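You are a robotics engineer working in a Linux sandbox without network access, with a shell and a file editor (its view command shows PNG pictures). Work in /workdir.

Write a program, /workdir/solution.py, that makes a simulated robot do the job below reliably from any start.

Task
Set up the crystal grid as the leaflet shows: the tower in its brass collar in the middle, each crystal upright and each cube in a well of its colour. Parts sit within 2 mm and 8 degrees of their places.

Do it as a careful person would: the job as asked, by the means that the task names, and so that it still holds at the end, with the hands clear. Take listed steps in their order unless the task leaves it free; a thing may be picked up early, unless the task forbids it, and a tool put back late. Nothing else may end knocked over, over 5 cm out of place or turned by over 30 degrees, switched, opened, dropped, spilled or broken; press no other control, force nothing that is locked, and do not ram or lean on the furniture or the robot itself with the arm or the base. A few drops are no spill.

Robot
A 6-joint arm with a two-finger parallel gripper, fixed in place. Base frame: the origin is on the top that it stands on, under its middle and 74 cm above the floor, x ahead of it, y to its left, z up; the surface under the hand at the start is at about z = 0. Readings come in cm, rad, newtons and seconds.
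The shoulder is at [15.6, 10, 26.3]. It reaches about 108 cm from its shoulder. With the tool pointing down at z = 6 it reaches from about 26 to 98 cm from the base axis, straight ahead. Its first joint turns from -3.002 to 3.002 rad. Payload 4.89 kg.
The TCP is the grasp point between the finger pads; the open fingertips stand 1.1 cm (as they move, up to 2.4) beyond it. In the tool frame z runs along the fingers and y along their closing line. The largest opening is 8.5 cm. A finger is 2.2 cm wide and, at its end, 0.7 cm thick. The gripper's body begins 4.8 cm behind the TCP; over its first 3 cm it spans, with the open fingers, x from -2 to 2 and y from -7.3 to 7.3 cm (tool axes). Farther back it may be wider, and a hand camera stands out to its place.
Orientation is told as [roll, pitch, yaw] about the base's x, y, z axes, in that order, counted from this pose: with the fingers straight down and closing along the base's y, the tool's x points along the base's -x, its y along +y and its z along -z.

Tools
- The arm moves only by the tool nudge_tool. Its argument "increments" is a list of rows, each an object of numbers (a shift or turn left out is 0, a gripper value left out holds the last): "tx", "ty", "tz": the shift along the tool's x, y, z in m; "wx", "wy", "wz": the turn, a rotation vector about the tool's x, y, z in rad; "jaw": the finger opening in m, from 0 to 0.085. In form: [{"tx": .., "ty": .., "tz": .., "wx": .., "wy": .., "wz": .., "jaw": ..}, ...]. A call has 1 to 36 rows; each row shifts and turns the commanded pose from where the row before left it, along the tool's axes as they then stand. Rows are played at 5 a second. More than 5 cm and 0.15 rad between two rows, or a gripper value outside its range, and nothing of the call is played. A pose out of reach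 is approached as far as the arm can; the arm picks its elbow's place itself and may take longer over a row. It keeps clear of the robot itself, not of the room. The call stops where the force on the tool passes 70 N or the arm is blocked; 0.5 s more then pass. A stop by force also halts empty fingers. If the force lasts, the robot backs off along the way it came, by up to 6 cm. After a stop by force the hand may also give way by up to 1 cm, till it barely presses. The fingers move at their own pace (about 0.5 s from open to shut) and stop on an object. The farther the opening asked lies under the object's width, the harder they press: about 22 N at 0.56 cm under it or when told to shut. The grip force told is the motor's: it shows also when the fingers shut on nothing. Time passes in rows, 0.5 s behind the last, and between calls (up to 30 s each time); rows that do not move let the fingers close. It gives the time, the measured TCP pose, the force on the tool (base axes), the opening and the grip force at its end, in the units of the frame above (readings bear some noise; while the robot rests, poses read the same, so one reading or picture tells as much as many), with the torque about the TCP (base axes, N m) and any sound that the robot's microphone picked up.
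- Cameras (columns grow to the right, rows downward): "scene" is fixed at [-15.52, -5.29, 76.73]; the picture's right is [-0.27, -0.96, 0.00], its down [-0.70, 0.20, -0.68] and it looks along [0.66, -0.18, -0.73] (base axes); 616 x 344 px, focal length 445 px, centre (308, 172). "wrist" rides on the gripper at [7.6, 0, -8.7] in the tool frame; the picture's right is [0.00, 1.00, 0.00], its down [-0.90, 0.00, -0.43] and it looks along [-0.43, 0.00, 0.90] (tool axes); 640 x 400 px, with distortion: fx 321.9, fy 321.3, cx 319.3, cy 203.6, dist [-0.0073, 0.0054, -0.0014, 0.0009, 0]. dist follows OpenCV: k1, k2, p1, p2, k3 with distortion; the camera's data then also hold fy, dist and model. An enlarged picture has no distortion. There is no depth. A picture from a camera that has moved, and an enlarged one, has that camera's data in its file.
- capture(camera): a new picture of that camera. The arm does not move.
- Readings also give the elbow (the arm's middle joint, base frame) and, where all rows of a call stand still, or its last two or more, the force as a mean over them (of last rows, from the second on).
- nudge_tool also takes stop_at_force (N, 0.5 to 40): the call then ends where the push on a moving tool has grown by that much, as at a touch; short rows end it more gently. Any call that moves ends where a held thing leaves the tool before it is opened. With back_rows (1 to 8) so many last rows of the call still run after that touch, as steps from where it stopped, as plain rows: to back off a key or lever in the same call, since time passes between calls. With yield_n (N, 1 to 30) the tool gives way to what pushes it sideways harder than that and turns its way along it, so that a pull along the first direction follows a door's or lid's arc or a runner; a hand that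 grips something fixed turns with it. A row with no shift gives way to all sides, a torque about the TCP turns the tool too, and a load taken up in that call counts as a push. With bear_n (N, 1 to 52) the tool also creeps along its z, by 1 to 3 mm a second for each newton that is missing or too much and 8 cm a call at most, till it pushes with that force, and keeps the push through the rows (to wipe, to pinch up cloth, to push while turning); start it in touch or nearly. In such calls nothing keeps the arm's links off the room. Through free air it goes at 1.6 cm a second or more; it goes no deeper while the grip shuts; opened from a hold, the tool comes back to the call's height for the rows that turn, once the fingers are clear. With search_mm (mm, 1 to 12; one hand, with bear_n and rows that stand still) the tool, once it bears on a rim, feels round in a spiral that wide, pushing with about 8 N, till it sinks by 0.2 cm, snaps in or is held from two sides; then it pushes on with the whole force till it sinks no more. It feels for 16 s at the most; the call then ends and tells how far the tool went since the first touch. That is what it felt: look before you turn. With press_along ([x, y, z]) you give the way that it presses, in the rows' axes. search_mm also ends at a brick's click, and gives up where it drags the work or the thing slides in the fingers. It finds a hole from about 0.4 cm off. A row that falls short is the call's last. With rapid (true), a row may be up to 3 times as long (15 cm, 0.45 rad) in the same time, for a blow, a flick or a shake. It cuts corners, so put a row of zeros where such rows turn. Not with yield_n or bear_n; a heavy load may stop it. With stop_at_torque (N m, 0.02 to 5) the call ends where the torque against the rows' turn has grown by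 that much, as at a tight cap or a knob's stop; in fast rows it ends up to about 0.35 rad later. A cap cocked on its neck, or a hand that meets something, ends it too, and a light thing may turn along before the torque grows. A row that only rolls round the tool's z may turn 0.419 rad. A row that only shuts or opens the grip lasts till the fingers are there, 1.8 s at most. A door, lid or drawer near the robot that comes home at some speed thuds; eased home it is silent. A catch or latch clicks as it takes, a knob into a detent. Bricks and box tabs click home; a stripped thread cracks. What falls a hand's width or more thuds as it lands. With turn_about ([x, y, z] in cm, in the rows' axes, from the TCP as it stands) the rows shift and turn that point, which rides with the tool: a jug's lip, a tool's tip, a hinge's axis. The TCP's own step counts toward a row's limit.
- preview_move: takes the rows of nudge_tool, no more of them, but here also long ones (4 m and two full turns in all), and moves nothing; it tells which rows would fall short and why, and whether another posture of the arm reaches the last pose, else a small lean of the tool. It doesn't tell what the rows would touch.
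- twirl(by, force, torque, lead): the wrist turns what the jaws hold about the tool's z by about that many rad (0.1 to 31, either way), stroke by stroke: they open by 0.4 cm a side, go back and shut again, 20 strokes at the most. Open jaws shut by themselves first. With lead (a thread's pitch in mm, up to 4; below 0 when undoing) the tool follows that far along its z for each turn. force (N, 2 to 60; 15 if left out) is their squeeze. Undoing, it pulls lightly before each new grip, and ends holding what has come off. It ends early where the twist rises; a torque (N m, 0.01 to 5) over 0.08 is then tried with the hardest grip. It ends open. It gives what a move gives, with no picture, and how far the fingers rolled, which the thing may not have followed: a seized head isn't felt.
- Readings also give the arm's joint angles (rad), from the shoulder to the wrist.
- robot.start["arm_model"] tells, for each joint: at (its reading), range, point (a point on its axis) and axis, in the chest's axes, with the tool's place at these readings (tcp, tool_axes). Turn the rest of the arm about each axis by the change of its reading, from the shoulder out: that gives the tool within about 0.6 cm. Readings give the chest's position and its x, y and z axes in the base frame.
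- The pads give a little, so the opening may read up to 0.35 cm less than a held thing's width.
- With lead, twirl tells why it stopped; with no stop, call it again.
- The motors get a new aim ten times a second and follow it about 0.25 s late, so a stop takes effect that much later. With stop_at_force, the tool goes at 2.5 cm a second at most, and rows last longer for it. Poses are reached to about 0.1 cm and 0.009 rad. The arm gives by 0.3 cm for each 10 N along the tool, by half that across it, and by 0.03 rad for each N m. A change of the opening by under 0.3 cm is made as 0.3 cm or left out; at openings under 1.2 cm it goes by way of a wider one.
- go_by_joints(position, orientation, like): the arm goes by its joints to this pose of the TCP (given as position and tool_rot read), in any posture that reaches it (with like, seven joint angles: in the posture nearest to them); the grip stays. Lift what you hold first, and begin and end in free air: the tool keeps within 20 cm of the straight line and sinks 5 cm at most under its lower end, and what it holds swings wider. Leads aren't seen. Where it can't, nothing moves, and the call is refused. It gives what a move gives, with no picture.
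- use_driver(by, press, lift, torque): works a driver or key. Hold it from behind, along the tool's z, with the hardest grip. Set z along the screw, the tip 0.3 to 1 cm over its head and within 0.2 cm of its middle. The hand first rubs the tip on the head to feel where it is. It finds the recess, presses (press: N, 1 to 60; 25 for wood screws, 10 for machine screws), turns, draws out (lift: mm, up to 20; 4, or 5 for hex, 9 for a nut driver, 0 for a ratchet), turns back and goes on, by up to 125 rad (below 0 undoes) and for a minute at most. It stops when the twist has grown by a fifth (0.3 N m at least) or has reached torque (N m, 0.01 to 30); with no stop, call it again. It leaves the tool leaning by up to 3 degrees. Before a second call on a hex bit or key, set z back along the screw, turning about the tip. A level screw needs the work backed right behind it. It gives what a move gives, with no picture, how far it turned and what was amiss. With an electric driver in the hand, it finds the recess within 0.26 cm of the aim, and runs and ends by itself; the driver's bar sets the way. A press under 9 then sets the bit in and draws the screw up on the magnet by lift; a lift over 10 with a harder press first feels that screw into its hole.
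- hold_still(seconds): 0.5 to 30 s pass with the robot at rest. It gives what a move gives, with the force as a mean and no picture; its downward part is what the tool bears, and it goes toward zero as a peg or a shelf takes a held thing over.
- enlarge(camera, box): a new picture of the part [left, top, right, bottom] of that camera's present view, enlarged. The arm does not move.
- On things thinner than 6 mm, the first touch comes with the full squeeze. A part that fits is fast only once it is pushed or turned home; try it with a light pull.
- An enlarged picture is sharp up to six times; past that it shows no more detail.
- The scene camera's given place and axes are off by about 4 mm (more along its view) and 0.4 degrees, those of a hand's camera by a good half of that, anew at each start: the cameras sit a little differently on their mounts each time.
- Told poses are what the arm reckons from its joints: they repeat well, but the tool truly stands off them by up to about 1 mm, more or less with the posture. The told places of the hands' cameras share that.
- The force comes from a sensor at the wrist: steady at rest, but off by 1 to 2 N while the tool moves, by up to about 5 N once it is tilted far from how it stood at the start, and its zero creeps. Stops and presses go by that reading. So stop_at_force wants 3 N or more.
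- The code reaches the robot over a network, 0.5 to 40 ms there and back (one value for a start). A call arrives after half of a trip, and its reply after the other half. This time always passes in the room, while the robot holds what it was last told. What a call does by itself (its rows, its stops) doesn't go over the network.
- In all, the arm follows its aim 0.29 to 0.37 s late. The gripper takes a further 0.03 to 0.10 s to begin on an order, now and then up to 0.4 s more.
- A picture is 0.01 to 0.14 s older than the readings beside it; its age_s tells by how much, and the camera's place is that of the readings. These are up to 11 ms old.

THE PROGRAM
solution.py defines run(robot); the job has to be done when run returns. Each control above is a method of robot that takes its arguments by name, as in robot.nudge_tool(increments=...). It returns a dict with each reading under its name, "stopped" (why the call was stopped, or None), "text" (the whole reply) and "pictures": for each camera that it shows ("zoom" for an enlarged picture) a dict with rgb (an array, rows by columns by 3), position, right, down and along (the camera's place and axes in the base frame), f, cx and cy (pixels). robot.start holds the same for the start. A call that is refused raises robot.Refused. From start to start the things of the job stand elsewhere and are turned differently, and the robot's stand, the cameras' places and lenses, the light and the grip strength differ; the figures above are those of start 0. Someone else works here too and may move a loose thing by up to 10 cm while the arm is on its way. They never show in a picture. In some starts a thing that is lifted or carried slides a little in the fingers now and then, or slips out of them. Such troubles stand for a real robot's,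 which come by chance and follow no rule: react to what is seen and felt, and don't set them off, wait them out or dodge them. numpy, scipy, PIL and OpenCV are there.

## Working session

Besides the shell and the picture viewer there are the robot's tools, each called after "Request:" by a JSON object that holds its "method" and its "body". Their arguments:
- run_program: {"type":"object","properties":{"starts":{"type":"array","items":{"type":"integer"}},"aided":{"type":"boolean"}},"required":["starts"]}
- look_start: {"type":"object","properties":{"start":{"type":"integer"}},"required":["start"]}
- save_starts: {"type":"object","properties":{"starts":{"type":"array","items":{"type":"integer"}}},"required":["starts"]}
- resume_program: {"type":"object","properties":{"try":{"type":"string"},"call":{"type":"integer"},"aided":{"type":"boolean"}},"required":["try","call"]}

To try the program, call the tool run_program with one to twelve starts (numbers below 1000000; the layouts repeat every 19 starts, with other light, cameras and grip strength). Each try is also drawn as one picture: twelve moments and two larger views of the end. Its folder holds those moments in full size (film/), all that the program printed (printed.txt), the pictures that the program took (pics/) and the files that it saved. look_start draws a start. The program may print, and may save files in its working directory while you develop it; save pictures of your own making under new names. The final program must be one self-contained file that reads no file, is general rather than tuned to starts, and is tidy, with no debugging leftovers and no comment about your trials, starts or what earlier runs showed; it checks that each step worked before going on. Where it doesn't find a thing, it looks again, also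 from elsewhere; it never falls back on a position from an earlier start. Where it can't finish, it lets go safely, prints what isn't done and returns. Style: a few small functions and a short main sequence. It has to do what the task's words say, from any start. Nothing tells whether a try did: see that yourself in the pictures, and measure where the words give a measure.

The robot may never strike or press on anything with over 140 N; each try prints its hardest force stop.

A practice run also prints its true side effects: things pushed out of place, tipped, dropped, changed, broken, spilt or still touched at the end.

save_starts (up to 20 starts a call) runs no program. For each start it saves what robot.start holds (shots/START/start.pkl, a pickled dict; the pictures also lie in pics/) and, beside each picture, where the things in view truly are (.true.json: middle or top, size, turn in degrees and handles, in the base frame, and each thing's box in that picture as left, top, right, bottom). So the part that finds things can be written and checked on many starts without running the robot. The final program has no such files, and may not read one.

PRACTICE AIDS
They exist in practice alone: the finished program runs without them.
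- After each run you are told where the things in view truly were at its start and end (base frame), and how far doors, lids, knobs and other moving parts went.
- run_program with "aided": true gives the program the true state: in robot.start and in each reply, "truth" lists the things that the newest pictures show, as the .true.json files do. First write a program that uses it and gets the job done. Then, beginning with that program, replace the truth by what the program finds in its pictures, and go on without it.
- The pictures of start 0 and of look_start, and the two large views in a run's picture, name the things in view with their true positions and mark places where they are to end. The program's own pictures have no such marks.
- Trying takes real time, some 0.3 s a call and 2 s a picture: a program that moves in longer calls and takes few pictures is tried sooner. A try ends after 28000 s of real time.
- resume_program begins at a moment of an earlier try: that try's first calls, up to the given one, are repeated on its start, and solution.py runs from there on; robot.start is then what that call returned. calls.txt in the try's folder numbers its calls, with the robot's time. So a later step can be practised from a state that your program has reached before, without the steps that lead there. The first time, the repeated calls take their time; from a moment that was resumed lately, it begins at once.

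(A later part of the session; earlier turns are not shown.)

```bash
cd /workdir && cp good_029.py solution.py && grep -B16 -A6 "did not go in" runs/030_start50109/log.txt | cut -c1-190; grep -E "hand #" runs/030_start5010[89]/log.txt | awk '{ $1=""; print }' | grep -vE "True \[ ?-?0\.0?[0-9]* +-?0\.0?[0-9]* +-?0\.(0[0-9]*)? *\]" | cut -c1-150 | head -20
```

```text
 201.1    hand #75 True [ 0.01 -0.02  0.02] [ 0.2   0.03 -0.5 ] ev 6.4 sh 0.79 w 2.0
 201.1    plate #75 True [-0.05  0.    0.02] 0.000 sh 0.92
 202.7    hand #76 True [-0.01  0.01 -0.02] [ 0.17 -0.11  0.44] ev 6.5 sh 0.73 w 2.0
 202.7    plate #76 True [-0.01 -0.04 -0.02] 0.000 sh 0.88
 206.8    follow True {'stop_at_force': 7} err [ 0.01 -0.    0.1 ] F [0.  0.1 0.1] w 2.0
 206.8   insert True
 210.4    seat #78 pink 1 [0.01 0.02 0.  ] [0.02 0.02 0.99] ev 7.7 sh 0.85 alt 2.9
 210.4 PLAN teal [ 30.81 -20.44   2.01] y37 t0 well [29.1  3.5  3.1] cost 3.5/1.0 pick [ 31.19 -20.95   4.53] y127 t24 top[-0.2  0.3 -0.9] place [29.7   3.5   5.61] y180 t24 top[-0.4  0.  -0
 216.0    id #80 teal [ 30.8 -20.4   2. ] -> teal [ 30.79 -20.4    2.  ] y37 t0 2.2:9/0.94
 216.0   scan #79 missing 
 220.9    follow True {'stop_at_force': 6} err [-0.01  0.02 -0.03] F [ 0.3 -0.2  0.3] w 3.8
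 222.2    grip #81 True [ 0.02 -0.01  0.01] [-0.02 -0.    0.06] ev 6.0 sh 0.57 w 2.2
 222.2   took teal w 2.2
 225.1    hand #82 True [-0.11 -0.01  0.21] [-0.05 -8.08 -0.11] ev 5.5 sh 0.63 w 2.2
 225.1    plate #82 True [ 0.09 -0.01  0.01] 0.001 sh 0.80
 225.1   insert False
 225.1 TROUBLE the part did not go in
 228.7    hand #83 True [-0.36 -0.01  0.51] [-0.48  0.8   0.48] ev 4.1 sh 0.71 w 2.2
 232.6    STOP stopped in row 10: the force on the tool changed by as much  [40.05 23.61  5.33] F [ 0.  -0.2  1.1] w 2.2
 232.6    follow False {'stop_at_force': 3.5} err [0.03 0.07 0.39] F [-0.4  0.1  1. ] w 2.2
 236.2    id #85 teal [39.1 23.6  2.1] -> teal [39.06 23.62  2.  ] y90 t0 2.2:9/0.93
 236.2   scan #84 missing 
 236.2 PLAN red [ 35.39 -22.75   2.  ] y10 t0 well [44.  -5.1  3.1] cost 0.1/0.0 pick [ 35.39 -22.74   4.28] y100 t0 place [43.98 -5.11  5.38] y120 t0 open 3.8000000000000003
 120.6 hand #50 True [0.01 0.02 0.15] [0.09 0.25 0.87] ev 6.7 sh 0.74 w 2.0
 414.1 hand #143 True [-0.02 0. 0.14] [-0.06 0.66 -0.18] ev 6.3 sh 0.78 w 2.18
 415.7 hand #144 True [-0.01 0.01 0.1 ] [0.06 0.56 0. ] ev 6.8 sh 0.81 w 2.18
 105.0 hand #44 True [-0. 0.01 0.32] [ 0.16 0.19 -0.06] ev 7.3 sh 0.78 w 2.0
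 148.9 hand #57 True [-0. 0. 0.27] [-0.19 0.56 0.36] ev 6.8 sh 0.76 w 2.0
 225.1 hand #82 True [-0.11 -0.01 0.21] [-0.05 -8.08 -0.11] ev 5.5 sh 0.63 w 2.2
 228.7 hand #83 True [-0.36 -0.01 0.51] [-0.48 0.8 0.48] ev 4.1 sh 0.71 w 2.2
 250.4 hand #90 True [-0.02 0.01 0.12] [ 0.35 0.24 -0.16] ev 8.5 sh 0.80 w 2.2
 291.9 hand #103 True [-0.04 -0.01 0.11] [-0.14 -0.08 -0.19] ev 8.1 sh 0.78 w 2.2
```

```bash
cd /workdir && cmp solution.py runs/029_start50101/solution.py && cmp solution.py core.py && echo same; grep -nE "open\(|pickle|truth|import " solution.py; grep -nE "^\s*#" solution.py
```

```text
same
5:import copy
6:import functools
7:import itertools
9:import cv2
10:import numpy as np
11:from scipy.optimize import least_squares
12:from scipy.spatial import cKDTree
13:from scipy.spatial.transform import Rotation
56:# ---------------------------------------------------------------- the kit
121:# The plate's frame lies in the middle of its top, with +y toward the leaflet. ROOM is the free space over the table.
150:# ---------------------------------------------------------------- the robot's build
225:# ---------------------------------------------------------------- pictures
355:# ---------------------------------------------------------------- the plate
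438:# ---------------------------------------------------------------- the parts
714:# ---------------------------------------------------------------- what stands where
902:# ---------------------------------------------------------------- moving
983:# ---------------------------------------------------------------- choosing grasps
1205:# ---------------------------------------------------------------- looking
1458:# ---------------------------------------------------------------- handling
```

Request:
{"method": "run_program", "body": {"starts": [776996,776997,776998,776999,777000,777001,777002,777003,777004,777007], "aided": false}}

```text
start 776996: the program ran to its end; ended at 401 s after 408 calls; force stops 0; side effects: none; picture: runs/031_start776996/film.png
truly, at the start (base frame, cm): brass collar middle [36.3, -21.7, 1.7], turned -106.0 degrees; white quartz tower middle [58.6, 19.4, 5.1], turned -53.0 degrees; purple crystal point middle [42.2, -17.0, 3.4], turned -133.0 degrees; pink crystal point middle [21.6, -30.6, 1.0], turned -30.0 degrees; purple crystal point middle [68.7, 17.0, 3.4], turned 148.0 degrees; pink crystal point middle [60.5, 13.1, 3.4], turned 140.0 degrees; purple crystal point middle [77.0, 18.9, 3.4], turned -78.0 degrees; pink crystal point middle [26.6, -20.9, 3.4], turned -80.0 degrees; red stone cube middle [22.8, -18.5, 2.0], turned -155.0 degrees; orange stone cube middle [56.3, 14.4, 2.0], turned -144.0 degrees; yellow stone cube middle [62.6, 23.1, 2.0], turned -137.0 degrees; green stone cube middle [68.7, 24.9, 2.0], turned 83.0 degrees; teal stone cube middle [33.0, -8.9, 2.0], turned -111.0 degrees; blue stone cube middle [27.7, -13.6, 2.0], turned -100.0 degrees; crystal grid leaflet middle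 [68.2, -20.8, 13.3], turned -135.0 degrees; crystal grid plate middle [51.3, -3.9, 1.8], turned -135.0 degrees
truly, at the end (base frame, cm): brass collar middle [51.3, -3.9, 2.9], turned -75.0 degrees; white quartz tower middle [51.3, -3.9, 6.3], turned -75.0 degrees; purple crystal point middle [57.1, -5.5, 4.3], turned -136.0 degrees; pink crystal point middle [45.5, -2.3, 4.3], turned -15.0 degrees; purple crystal point middle [49.7, 1.9, 4.3], turned 105.0 degrees; pink crystal point middle [52.8, -9.7, 4.3], turned 104.0 degrees; purple crystal point middle [47.1, -8.1, 4.3], turned -74.0 degrees; pink crystal point middle [55.5, 0.4, 4.3], turned -14.0 degrees; red stone cube middle [48.6, -13.5, 3.1], turned 165.0 degrees; orange stone cube middle [58.3, -10.9, 3.1], turned -135.0 degrees; yellow stone cube middle [60.9, -1.3, 3.1], turned -165.0 degrees; green stone cube middle [53.9, 5.7, 3.1], turned 75.0 degrees; teal stone cube middle [44.3, 3.0, 3.1], turned -135.0 degrees; blue stone cube middle [41.8, -6.5, 3.1], turned -75.0 degrees; crystal grid plate middle [51.3, -3.9, 1.8], turned -135.0 degrees; crystal grid board middle [51.3, -3.9, 0.5], turned -135.0 degrees
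All parts sit in their wells.

start 776997: the program ran to its end; ended at 435 s after 457 calls; force stops 0; side effects: none; picture: runs/031_start776997/film.png
truly, at the start (base frame, cm): brass collar middle [14.5, -42.0, 1.7], turned -180.0 degrees; white quartz tower middle [73.0, -35.4, 5.1], turned -165.0 degrees; purple crystal point middle [26.5, -38.1, 3.4], turned -14.0 degrees; pink crystal point middle [19.6, -35.9, 3.4], turned -23.0 degrees; purple crystal point middle [75.7, -29.7, 3.4], turned -132.0 degrees; pink crystal point middle [63.5, -36.5, 3.4], turned 102.0 degrees; purple crystal point middle [65.1, -23.1, 1.0], turned -88.0 degrees; pink crystal point middle [13.3, -32.5, 3.4], turned 40.0 degrees; orange stone cube middle [60.0, -29.6, 2.0], turned 171.0 degrees; yellow stone cube middle [78.2, -39.7, 2.0], turned -95.0 degrees; green stone cube middle [80.7, -35.1, 1.6], turned 56.0 degrees; teal stone cube middle [24.2, -26.1, 2.0], turned -95.0 degrees; blue stone cube middle [8.3, -35.4, 2.0], turned 139.0 degrees; crystal grid plate middle [43.5, -39.0, 1.8], turned -180.0 degrees
truly, at the end (base frame, cm): brass collar middle [43.5, -39.0, 2.9], turned -120.0 degrees; white quartz tower middle [43.5, -39.0, 6.3], turned -180.0 degrees; purple crystal point middle [46.5, -44.2, 4.3], turned 0.0 degrees; pink crystal point middle [40.5, -33.8, 4.3], turned 0.0 degrees; purple crystal point middle [37.5, -39.0, 4.3], turned -179.0 degrees; pink crystal point middle [40.5, -44.2, 4.3], turned 62.0 degrees; purple crystal point middle [46.5, -33.8, 4.3], turned 62.0 degrees; pink crystal point middle [49.5, -39.0, 4.3], turned 120.0 degrees; red stone cube middle [34.9, -44.0, 3.1], turned -150.0 degrees;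 orange stone cube middle [43.6, -48.9, 3.1], turned 180.0 degrees; yellow stone cube middle [52.1, -44.0, 3.1], turned -120.0 degrees; green stone cube middle [52.1, -34.1, 3.1], turned -60.0 degrees; teal stone cube middle [43.5, -29.1, 3.1], turned -91.0 degrees; blue stone cube middle [35.0, -34.1, 3.1], turned 151.0 degrees; crystal grid plate middle [43.5, -39.0, 1.8], turned -180.0 degrees; crystal grid board middle [43.5, -39.0, 0.5], turned -180.0 degrees
Looking again for the white part: the part is no longer in the fingers.
Looking again for the green part: the part is no longer in the fingers.
All parts sit in their wells.

start 776998: the program ran to its end; ended at 375 s after 394 calls; force stops 0; side effects: none; picture: runs/031_start776998/film.png
truly, at the start (base frame, cm): brass collar middle [21.5, -36.7, 1.7], turned -62.0 degrees; white quartz tower middle [77.5, -37.0, 5.1], turned -180.0 degrees; purple crystal point middle [29.4, -32.6, 3.4], turned -142.0 degrees; pink crystal point middle [13.7, -38.0, 3.4], turned -41.0 degrees; purple crystal point middle [80.5, -30.5, 3.4], turned -146.0 degrees; pink crystal point middle [68.8, -31.4, 3.4], turned -113.0 degrees; purple crystal point middle [72.8, -37.1, 3.4], turned 13.0 degrees; pink crystal point middle [22.3, -30.2, 3.4], turned -101.0 degrees; red stone cube middle [16.2, -28.1, 2.0], turned -167.0 degrees; orange stone cube middle [76.9, -23.0, 2.0], turned -129.0 degrees; yellow stone cube middle [83.4, -35.4, 2.0], turned 16.0 degrees; green stone cube middle [82.5, -24.7, 2.0], turned -113.0 degrees; teal stone cube middle [29.9, -22.3, 2.0], turned -50.0 degrees; blue stone cube middle [11.3, -28.6, 1.6], turned 136.0 degrees; crystal grid plate middle [48.5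, -34.0, 1.8], turned -180.0 degrees; crystal grid board middle [48.5, -34.0, 0.5], turned -180.0 degrees
truly, at the end (base frame, cm): brass collar middle [48.5, -34.0, 2.9], turned 0.0 degrees; white quartz tower middle [48.5, -34.1, 6.3], turned -180.0 degrees; purple crystal point middle [51.5, -28.8, 4.3], turned -119.0 degrees; pink crystal point middle [45.5, -28.8, 4.3], turned 2.0 degrees; purple crystal point middle [51.5, -39.2, 4.3], turned -120.0 degrees; pink crystal point middle [54.5, -34.0, 4.3], turned -121.0 degrees; purple crystal point middle [42.5, -34.0, 4.3], turned -1.0 degrees; pink crystal point middle [45.6, -39.2, 4.3], turned -60.0 degrees; red stone cube middle [39.9, -39.0, 3.1], turned -150.0 degrees; orange stone cube middle [48.5, -43.9, 3.1], turned 180.0 degrees; yellow stone cube middle [57.0, -38.9, 3.1], turned -30.0 degrees; green stone cube middle [57.0, -29.0, 3.1], turned -150.0 degrees; teal stone cube middle [48.5, -24.1, 3.1], turned 1.0 degrees; blue stone cube middle [40.0, -29.0, 3.1], turned -120.0 degrees; crystal grid plate middle [48.5, -34.0, 1.8], turned -180.0 degrees; crystal grid board middle [48.5, -34.0, 0.5], turned -180.0 degrees
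Looking again for the white part: the part is no longer in the fingers.
All parts sit in their wells.

start 776999: the program ran to its end; ended at 406 s after 410 calls; force stops 0; side effects: none; picture: runs/031_start776999/film.png
truly, at the start (base frame, cm): brass collar middle [42.0, -45.5, 1.7], turned -90.0 degrees; white quartz tower middle [42.3, 16.0, 5.1], turned -71.0 degrees; purple crystal point middle [36.0, -35.5, 3.4], turned -90.0 degrees; pink crystal point middle [43.4, -39.0, 3.4], turned -55.0 degrees; purple crystal point middle [30.9, 15.3, 3.4], turned 113.0 degrees; pink crystal point middle [33.1, 1.5, 3.4], turned -120.0 degrees; purple crystal point middle [36.0, 20.8, 2.5], turned -72.0 degrees; pink crystal point middle [27.3, -36.1, 3.4], turned -47.0 degrees; red stone cube middle [32.6, -42.6, 2.0], turned 168.0 degrees; orange stone cube middle [36.7, 10.0, 2.0], turned -5.0 degrees; yellow stone cube middle [32.8, 8.8, 2.0], turned -124.0 degrees; green stone cube middle [26.4, 8.0, 2.0], turned 23.0 degrees; teal stone cube middle [36.8, -40.8, 2.0], turned -165.0 degrees; blue stone cube middle [38.9, -55.0, 1.1], turned -13.0 degrees; crystal grid plate middle [39.0, -16.5, 1.8], turned -90.0 degrees; crystal grid board middle [39.0, -16.5, 0.5], turned -90.0 degrees
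truly, at the end (base frame, cm): brass collar middle [39.0, -16.5, 2.9], turned -90.0 degrees; white quartz tower middle [39.0, -16.5, 6.3], turned -150.0 degrees; purple crystal point middle [33.8, -13.5, 4.3], turned -90.0 degrees; pink crystal point middle [39.0, -10.5, 4.3], turned -30.0 degrees; purple crystal point middle [44.2, -13.5, 4.3], turned 92.0 degrees; pink crystal point middle [44.2, -19.5, 4.3], turned -152.0 degrees; purple crystal point middle [39.0, -22.5, 4.3], turned -148.0 degrees; pink crystal point middle [33.8, -19.5, 4.3], turned -28.0 degrees; red stone cube middle [44.0, -25.1, 3.1], turned -150.0 degrees; orange stone cube middle [48.9, -16.5, 3.1], turned 0.0 degrees; yellow stone cube middle [44.0, -7.9, 3.1], turned -119.0 degrees; green stone cube middle [34.1, -7.9, 3.1], turned -60.0 degrees; teal stone cube middle [29.1, -16.5, 3.1], turned -179.0 degrees; blue stone cube middle [34.1, -25.1, 3.1], turned -30.0 degrees; crystal grid plate middle [39.0, -16.5, 1.8], turned -90.0 degrees; crystal grid board middle [39.0, -16.5, 0.5], turned -90.0 degrees
All parts sit in their wells.

start 777000: the program ran to its end; ended at 388 s after 395 calls; force stops 0; side effects: none; picture: runs/031_start777000/film.png
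truly, at the start (base frame, cm): brass collar middle [9.3, -41.9, 1.7], turned 97.0 degrees; white quartz tower middle [66.8, -35.0, 5.1], turned 84.0 degrees; pink crystal point middle [21.6, -27.1, 3.4], turned -81.0 degrees; purple crystal point middle [83.0, -31.5, 1.0], turned 179.0 degrees; pink crystal point middle [61.0, -44.8, 3.4], turned 116.0 degrees; purple crystal point middle [65.9, -42.5, 3.4], turned -87.0 degrees; pink crystal point middle [8.3, -33.5, 3.4], turned 32.0 degrees; red stone cube middle [25.9, -28.6, 2.0], turned -134.0 degrees; orange stone cube middle [60.0, -29.6, 2.0], turned 171.0 degrees; yellow stone cube middle [73.7, -40.9, 2.0], turned 180.0 degrees; green stone cube middle [76.0, -31.4, 2.0], turned -51.0 degrees; teal stone cube middle [16.9, -30.2, 2.0], turned -79.0 degrees; blue stone cube middle [16.6, -42.7, 2.0], turned 95.0 degrees; crystal grid plate middle [43.5, -39.0, 1.8], turned -180.0 degrees; crystal grid board middle [43.5, -39.0, 0.5], turned -180.0 degrees; crystal grid leaflet middle [43.5, -63.0, 13.3], turned 180.0 degrees
truly, at the end (base frame, cm): brass collar middle [43.5, -39.0, 2.9], turned 120.0 degrees; white quartz tower middle [43.5, -39.0, 6.3], turned 60.0 degrees; purple crystal point middle [37.5, -39.0, 4.3], turned -1.0 degrees; pink crystal point middle [40.5, -44.2, 4.3], turned -60.0 degrees; purple crystal point middle [46.5, -44.2, 4.3], turned 0.0 degrees; pink crystal point middle [49.5, -39.0, 4.3], turned 120.0 degrees; purple crystal point middle [46.5, -33.8, 4.3], turned -121.0 degrees; pink crystal point middle [40.5, -33.8, 4.3], turned 119.0 degrees; red stone cube middle [34.9, -44.0, 3.1], turned -150.0 degrees; orange stone cube middle [43.6, -48.9, 3.1], turned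 180.0 degrees; yellow stone cube middle [52.1, -43.9, 3.1], turned 150.0 degrees; green stone cube middle [52.1, -34.1, 3.1], turned -61.0 degrees; teal stone cube middle [43.5, -29.1, 3.1], turned 0.0 degrees; blue stone cube middle [34.9, -34.1, 3.1], turned 150.0 degrees; crystal grid plate middle [43.5, -39.0, 1.8], turned 180.0 degrees; crystal grid board middle [43.5, -39.0, 0.5], turned 180.0 degrees
All parts sit in their wells.

start 777001: the program ran to its end; ended at 338 s after 357 calls; force stops 0; side effects: none; picture: runs/031_start777001/film.png
truly, at the start (base frame, cm): brass collar middle [20.8, -36.7, 1.7], turned 154.0 degrees; white quartz tower middle [74.4, -30.4, 5.1], turned 105.0 degrees; purple crystal point middle [32.1, -32.7, 3.4], turned 97.0 degrees; purple crystal point middle [83.3, -23.6, 3.4], turned -163.0 degrees; pink crystal point middle [69.0, -29.3, 3.4], turned 57.0 degrees; purple crystal point middle [78.2, -23.8, 3.4], turned 124.0 degrees; pink crystal point middle [20.0, -28.0, 3.4], turned -24.0 degrees; red stone cube middle [24.9, -28.5, 2.0], turned 163.0 degrees; orange stone cube middle [65.0, -24.6, 2.0], turned 171.0 degrees; yellow stone cube middle [76.5, -34.8, 2.0], turned 86.0 degrees; teal stone cube middle [32.0, -24.6, 2.0], turned -156.0 degrees; crystal grid plate middle [48.5, -34.0, 1.8], turned -180.0 degrees; crystal grid board middle [48.5, -34.0, 0.5], turned -180.0 degrees
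truly, at the end (base frame, cm): brass collar middle [48.5, -34.0, 2.9], turned 180.0 degrees; white quartz tower middle [48.5, -34.0, 6.3], turned 59.0 degrees; purple crystal point middle [51.5, -39.2, 4.3], turned 122.0 degrees; pink crystal point middle [45.5, -39.2, 4.3], turned 0.0 degrees; purple crystal point middle [42.6, -34.0, 4.3], turned -179.0 degrees; pink crystal point middle [54.5, -34.0, 4.3], turned 61.0 degrees; purple crystal point middle [51.5, -28.8, 4.3], turned 120.0 degrees; pink crystal point middle [45.5, -28.8, 4.3], turned 2.0 degrees; red stone cube middle [40.0, -39.0, 3.1], turned -150.0 degrees; orange stone cube middle [48.5, -43.9, 3.1], turned -179.0 degrees; yellow stone cube middle [57.1, -39.0, 3.1], turned 61.0 degrees; green stone cube middle [57.1, -29.0, 3.1], turned -149.0 degrees; teal stone cube middle [48.6, -24.1, 3.1], turned 180.0 degrees; blue stone cube middle [39.9, -29.1, 3.1], turned 151.0 degrees; crystal grid plate middle [48.5, -34.0, 1.8], turned -180.0 degrees; crystal grid board middle [48.5, -34.0, 0.5], turned -180.0 degrees
All parts sit in their wells.

start 777002: the program ran to its end; ended at 426 s after 429 calls; force stops 0; side effects: none; picture: runs/031_start777002/film.png
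truly, at the start (base frame, cm): brass collar middle [61.9, -2.5, 1.7], turned -45.0 degrees; white quartz tower middle [22.6, 35.4, 5.1], turned 9.0 degrees; purple crystal point middle [53.9, 1.0, 3.4], turned 45.0 degrees; pink crystal point middle [51.7, -4.9, 3.4], turned 79.0 degrees; purple crystal point middle [6.2, 38.2, 1.0], turned 38.0 degrees; pink crystal point middle [22.2, 24.6, 3.4], turned -60.0 degrees; purple crystal point middle [16.5, 33.4, 3.4], turned -31.0 degrees; pink crystal point middle [55.6, -8.3, 3.4], turned -131.0 degrees; red stone cube middle [58.1, 2.3, 2.0], turned 16.0 degrees; orange stone cube middle [19.4, 39.7, 2.0], turned -89.0 degrees; yellow stone cube middle [13.9, 27.5, 2.0], turned -110.0 degrees; green stone cube middle [11.0, 40.5, 1.1], turned -144.0 degrees; teal stone cube middle [45.4, -7.9, 2.0], turned 55.0 degrees; blue stone cube middle [63.8, -12.2, 1.1], turned -45.0 degrees; crystal grid leaflet middle [56.2, 32.9, 13.3], turned -45.0 degrees; crystal grid plate middle [39.2, 15.9, 1.8], turned -45.0 degrees
truly, at the end (base frame, cm): brass collar middle [39.3, 15.9, 2.9], turned -45.0 degrees; white quartz tower middle [39.2, 15.8, 6.3], turned -46.0 degrees; purple crystal point middle [40.8, 21.8, 4.3], turned 75.0 degrees; pink crystal point middle [35.0, 20.2, 4.3], turned 136.0 degrees; purple crystal point middle [33.5, 14.3, 4.3], turned -164.0 degrees; pink crystal point middle [37.7, 10.1, 4.3], turned -107.0 degrees; purple crystal point middle [43.5, 11.7, 4.3], turned -106.0 degrees; pink crystal point middle [45.0, 17.5, 4.3], turned -45.0 degrees; red stone cube middle [48.8, 13.4, 3.1], turned -15.0 degrees; orange stone cube middle [46.2, 22.9, 3.1], turned -135.0 degrees; yellow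 stone cube middle [36.7, 25.5, 3.1], turned -75.0 degrees; green stone cube middle [29.7, 18.5, 3.1], turned 164.0 degrees; teal stone cube middle [32.3, 8.9, 3.1], turned 135.0 degrees; blue stone cube middle [41.8, 6.3, 3.1], turned -75.0 degrees; crystal grid plate middle [39.2, 15.9, 1.8], turned -45.0 degrees; crystal grid board middle [39.2, 15.9, 0.5], turned -45.0 degrees
Looking again for the pink part: the part is no longer in the fingers.
All parts sit in their wells.

start 777003: the program ran to its end; ended at 460 s after 453 calls; force stops 0; side effects: none; picture: runs/031_start777003/film.png
truly, at the start (base frame, cm): brass collar middle [19.5, -37.0, 1.7], turned -180.0 degrees; white quartz tower middle [82.1, -36.7, 5.1], turned -17.0 degrees; purple crystal point middle [28.2, -37.6, 3.4], turned -127.0 degrees; pink crystal point middle [25.6, -30.2, 3.4], turned 111.0 degrees; purple crystal point middle [83.7, -21.7, 3.4], turned 104.0 degrees; pink crystal point middle [69.6, -35.7, 3.4], turned -76.0 degrees; purple crystal point middle [78.8, -27.7, 3.4], turned 138.0 degrees; pink crystal point middle [14.0, -30.5, 3.4], turned -18.0 degrees; red stone cube middle [9.9, -35.7, 1.1], turned 61.0 degrees; orange stone cube middle [67.8, -23.4, 2.0], turned 143.0 degrees; yellow stone cube middle [72.0, -24.2, 2.0], turned -178.0 degrees; green stone cube middle [87.1, -29.5, 1.1], turned 161.0 degrees; teal stone cube middle [30.1, -21.1, 2.0], turned -44.0 degrees; blue stone cube middle [21.0, -30.4, 2.0], turned -107.0 degrees; crystal grid leaflet middle [48.5, -58.0, 13.3], turned -180.0 degrees; crystal grid plate middle [48.5, -34.0, 1.8], turned -180.0 degrees
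truly, at the end (base frame, cm): brass collar middle [48.5, -34.0, 2.9], turned -120.0 degrees; white quartz tower middle [48.5, -34.0, 6.3], turned -59.0 degrees; purple crystal point middle [42.5, -34.0, 4.3], turned -119.0 degrees; pink crystal point middle [45.5, -39.2, 4.3], turned 119.0 degrees; purple crystal point middle [51.6, -39.2, 4.3], turned 62.0 degrees; pink crystal point middle [54.5, -34.0, 4.3], turned -60.0 degrees; purple crystal point middle [51.5, -28.8, 4.3], turned 120.0 degrees; pink crystal point middle [45.5, -28.8, 4.3], turned 0.0 degrees; red stone cube middle [39.9, -38.9, 3.1], turned 120.0 degrees; orange stone cube middle [48.5, -43.9, 3.1], turned 92.0 degrees; yellow stone cube middle [57.1, -39.0, 3.1], turned 150.0 degrees; green stone cube middle [57.1, -29.1, 3.1], turned 30.0 degrees; teal stone cube middle [48.5, -24.1, 3.1], turned 0.0 degrees; blue stone cube middle [39.9, -29.1, 3.1], turned -120.0 degrees; crystal grid plate middle [48.5, -34.0, 1.8], turned -180.0 degrees; crystal grid board middle [48.5, -34.0, 0.5], turned -180.0 degrees
Looking again for the orange part: the fingers did not shut on the part.
All parts sit in their wells.

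start 777004: the program ran to its end; ended at 389 s after 396 calls; force stops 0; side effects: none; picture: runs/031_start777004/film.png
truly, at the start (base frame, cm): brass collar middle [54.8, 4.6, 1.7], turned -45.0 degrees; white quartz tower middle [16.0, 42.0, 5.1], turned -23.0 degrees; purple crystal point middle [49.5, 13.6, 3.4], turned -165.0 degrees; pink crystal point middle [46.3, 0.6, 3.4], turned 160.0 degrees; purple crystal point middle [9.8, 38.0, 3.4], turned -105.0 degrees; pink crystal point middle [19.0, 32.0, 3.4], turned 31.0 degrees; purple crystal point middle [6.8, 50.2, 2.5], turned 150.0 degrees; pink crystal point middle [53.4, -6.4, 3.4], turned 18.0 degrees; red stone cube middle [42.7, -2.4, 2.0], turned 52.0 degrees; orange stone cube middle [-0.6, 42.6, 1.6], turned -92.0 degrees; yellow stone cube middle [9.0, 43.9, 2.0], turned 131.0 degrees; green stone cube middle [3.4, 34.4, 2.0], turned -153.0 degrees; teal stone cube middle [61.8, -2.2, 1.1], turned -45.0 degrees; blue stone cube middle [38.9, 0.0, 2.0], turned -159.0 degrees; crystal grid leaflet middle [49.1, 39.9, 13.3], turned -45.0 degrees; crystal grid plate middle [32.2, 23.0, 1.8], turned -45.0 degrees
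truly, at the end (base frame, cm): brass collar middle [32.2, 22.9, 2.9], turned -45.0 degrees; white quartz tower middle [32.2, 22.9, 6.3], turned -46.0 degrees; purple crystal point middle [36.4, 18.7, 4.3], turned -164.0 degrees; pink crystal point middle [30.6, 17.2, 4.3], turned -165.0 degrees; purple crystal point middle [33.7, 28.8, 4.3], turned -167.0 degrees; pink crystal point middle [27.9, 27.2, 4.3], turned 13.0 degrees; purple crystal point middle [26.4, 21.4, 4.3], turned 73.0 degrees; pink crystal point middle [37.9, 24.5, 4.3], turned 13.0 degrees; red stone cube middle [41.7, 20.4, 3.1], turned 75.0 degrees; orange stone cube middle [39.2, 30.0, 3.1], turned 135.0 degrees; yellow stone cube middle [29.6, 32.6, 3.1], turned 105.0 degrees; green stone cube middle [22.6, 25.5, 3.1], turned 166.0 degrees; teal stone cube middle [25.1, 16.0, 3.1], turned 45.0 degrees; blue stone cube middle [34.7, 13.4, 3.1], turned -164.0 degrees; crystal grid plate middle [32.2, 23.0, 1.8], turned -45.0 degrees; crystal grid board middle [32.2, 23.0, 0.5], turned -45.0 degrees
Looking again for the teal part: the part is no longer in the fingers.
All parts sit in their wells.

start 777007: the program ran to its end; ended at 468 s after 465 calls; force stops 0; side effects: none; picture: runs/031_start777007/film.png
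truly, at the start (base frame, cm): brass collar middle [19.5, -37.0, 1.7], turned -180.0 degrees; white quartz tower middle [89.9, -33.9, 1.6], turned 94.0 degrees; purple crystal point middle [31.1, -37.8, 3.4], turned -86.0 degrees; pink crystal point middle [26.0, -36.2, 3.4], turned 106.0 degrees; purple crystal point middle [74.3, -34.0, 3.4], turned -177.0 degrees; pink crystal point middle [65.5, -32.3, 3.4], turned 124.0 degrees; purple crystal point middle [82.8, -21.1, 3.4], turned 38.0 degrees; pink crystal point middle [25.4, -25.1, 3.4], turned -155.0 degrees; red stone cube middle [10.7, -29.8, 1.1], turned 100.0 degrees; orange stone cube middle [75.8, -26.0, 2.0], turned -113.0 degrees; yellow stone cube middle [74.9, -21.7, 2.0], turned 140.0 degrees; green stone cube middle [83.4, -25.4, 2.0], turned -172.0 degrees; teal stone cube middle [32.0, -24.6, 2.0], turned -156.0 degrees; blue stone cube middle [19.2, -25.8, 2.0], turned 61.0 degrees; crystal grid plate middle [48.5, -34.0, 1.8], turned -180.0 degrees; crystal grid board middle [48.5, -34.0, 0.5], turned -180.0 degrees
truly, at the end (base frame, cm): brass collar middle [48.5, -34.0, 2.9], turned -120.0 degrees; white quartz tower middle [48.5, -34.0, 6.3], turned -119.0 degrees; purple crystal point middle [51.5, -28.8, 4.3], turned -61.0 degrees; pink crystal point middle [45.5, -39.2, 4.3], turned 119.0 degrees; purple crystal point middle [51.5, -39.2, 4.3], turned 180.0 degrees; pink crystal point middle [54.5, -34.0, 4.3], turned 120.0 degrees; purple crystal point middle [42.5, -34.0, 4.3], turned 1.0 degrees; pink crystal point middle [45.5, -28.8, 4.3], turned -122.0 degrees; red stone cube middle [39.9, -38.9, 3.1], turned 30.0 degrees; orange stone cube middle [48.5, -43.9, 3.1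], turned 180.0 degrees; yellow stone cube middle [57.1, -39.0, 3.1], turned 149.0 degrees; green stone cube middle [57.1, -29.0, 3.1], turned -151.0 degrees; teal stone cube middle [48.5, -24.1, 3.1], turned -180.0 degrees; blue stone cube middle [39.9, -29.1, 3.1], turned 61.0 degrees; crystal grid plate middle [48.5, -34.0, 1.8], turned -180.0 degrees; crystal grid board middle [48.5, -34.0, 0.5], turned -180.0 degrees
Looking again for the white part: the part is no longer in the fingers.
All parts sit in their wells.
```

```bash
cd /workdir && cat > t_last.py <<'E'
import numpy as np
D='''51.3 -3.9 -135|51.3 -3.9 -75|51.3 -3.9 -75|57.1 -5.5 -136|45.5 -2.3 -15|49.7 1.9 105|52.8 -9.7 104|47.1 -8.1 -74|55.5 .4 -14|48.6 -13.5 165|58.3 -10.9 -135|60.9 -1.3 -165|53.9 5.7 75|44.3 3 -135|41.8 -6.5 -75
43.5 -39 180|43.5 -39 -120|43.5 -39 -180|46.5 -44.2 0|40.5 -33.8 0|37.5 -39 -179|40.5 -44.2 62|46.5 -33.8 62|49.5 -39 120|34.9 -44 -150|43.6 -48.9 180|52.1 -44 -120|52.1 -34.1 -60|43.5 -29.1 -91|35 -34.1 151
48.5 -34 180|48.5 -34 0|48.5 -34.1 180|51.5 -28.8 -119|45.5 -28.8 2|51.5 -39.2 -120|54.5 -34 -121|42.5 -34 -1|45.6 -39.2 -60|39.9 -39 -150|48.5 -43.9 180|57 -38.9 -30|57 -29 -150|48.5 -24.1 1|40 -29 -120
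39 -16.5 -90|39 -16.5 -90|39 -16.5 -150|33.8 -13.5 -90|39 -10.5 -30|44.2 -13.5 92|44.2 -19.5 -152|39 -22.5 -148|33.8 -19.5 -28|44 -25.1 -150|48.9 -16.5 0|44 -7.9 -119|34.1 -7.9 -60|29.1 -16.5 -179|34.1 -25.1 -30
43.5 -39 180|43.5 -39 120|43.5 -39 60|37.5 -39 -1|40.5 -44.2 -60|46.5 -44.2 0|49.5 -39 120|46.5 -33.8 -121|40.5 -33.8 119|34.9 -44 -150|43.6 -48.9 180|52.1 -43.9 150|52.1 -34.1 -61|43.5 -29.1 0|34.9 -34.1 150
48.5 -34 180|48.5 -34 180|48.5 -34 59|51.5 -39.2 122|45.5 -39.2 0|42.6 -34 -179|54.5 -34 61|51.5 -28.8 120|45.5 -28.8 2|40 -39 -150|48.5 -43.9 -179|57.1 -39 61|57.1 -29 -149|48.6 -24.1 180|39.9 -29.1 151
39.2 15.9 -45|39.3 15.9 -45|39.2 15.8 -46|40.8 21.8 75|35 20.2 136|33.5 14.3 -164|37.7 10.1 -107|43.5 11.7 -106|45 17.5 -45|48.8 13.4 -15|46.2 22.9 -135|36.7 25.5 -75|29.7 18.5 164|32.3 8.9 135|41.8 6.3 -75
48.5 -34 180|48.5 -34 -120|48.5 -34 -59|42.5 -34 -119|45.5 -39.2 119|51.6 -39.2 62|54.5 -34 -60|51.5 -28.8 120|45.5 -28.8 0|39.9 -38.9 120|48.5 -43.9 92|57.1 -39 150|57.1 -29.1 30|48.5 -24.1 0|39.9 -29.1 -120
32.2 23 -45|32.2 22.9 -45|32.2 22.9 -46|36.4 18.7 -164|30.6 17.2 -165|33.7 28.8 -167|27.9 27.2 13|26.4 21.4 73|37.9 24.5 13|41.7 20.4 75|39.2 30 135|29.6 32.6 105|22.6 25.5 166|25.1 16 45|34.7 13.4 -164
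48.5 -34 180|48.5 -34 -120|48.5 -34 -119|51.5 -28.8 -61|45.5 -39.2 119|51.5 -39.2 180|54.5 -34 120|42.5 -34 1|45.5 -28.8 -122|39.9 -38.9 30|48.5 -43.9 180|57.1 -39 149|57.1 -29 -151|48.5 -24.1 -180|39.9 -29.1 61'''
for line in D.split('\n'):
    (px,py,pa),*P=[list(map(float,x.split())) for x in line.split('|')]
    wells=[(0,[0],60)]*2+[(6,[60*(k%2)+120*j for j in range(3)],60) for k in range(6)]+[(9.9,[30+60*k],90) for k in range(6)]
    E=[]
    for (x,y,a),(r,bs,sym) in zip(P,wells):
        d,b=min((abs(complex(x-px,y-py)-r*np.exp(1j*np.radians(b+pa))),b) for b in bs)
        E.append((10*d,abs((a-b-pa+sym/2)%sym-sym/2)))
    print('worst %.1f mm, %.0f deg'%tuple(np.max(E,0)))
E
python t_last.py; cmp solution.py runs/031_start777007/solution.py && echo final-file-is-the-tested-one
```

```text
worst 1.4 mm, 1 deg
worst 1.0 mm, 2 deg
worst 1.0 mm, 2 deg
worst 0.6 mm, 2 deg
worst 1.0 mm, 1 deg
worst 1.0 mm, 2 deg
worst 1.1 mm, 2 deg
worst 1.0 mm, 2 deg
worst 1.1 mm, 2 deg
worst 0.6 mm, 2 deg
final-file-is-the-tested-one
```

View /workdir/runs/031_start776997/film.png

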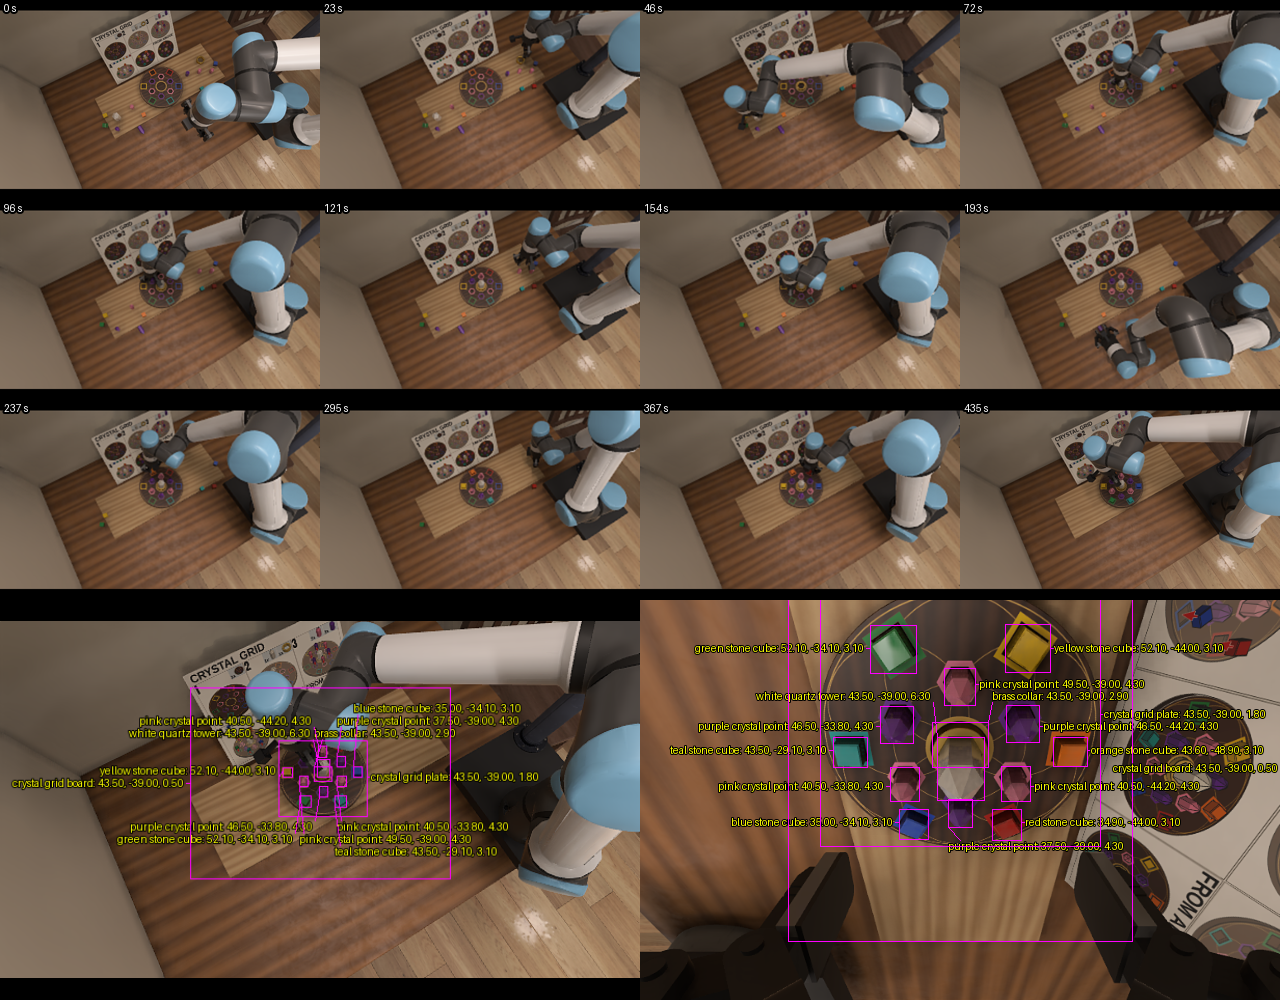

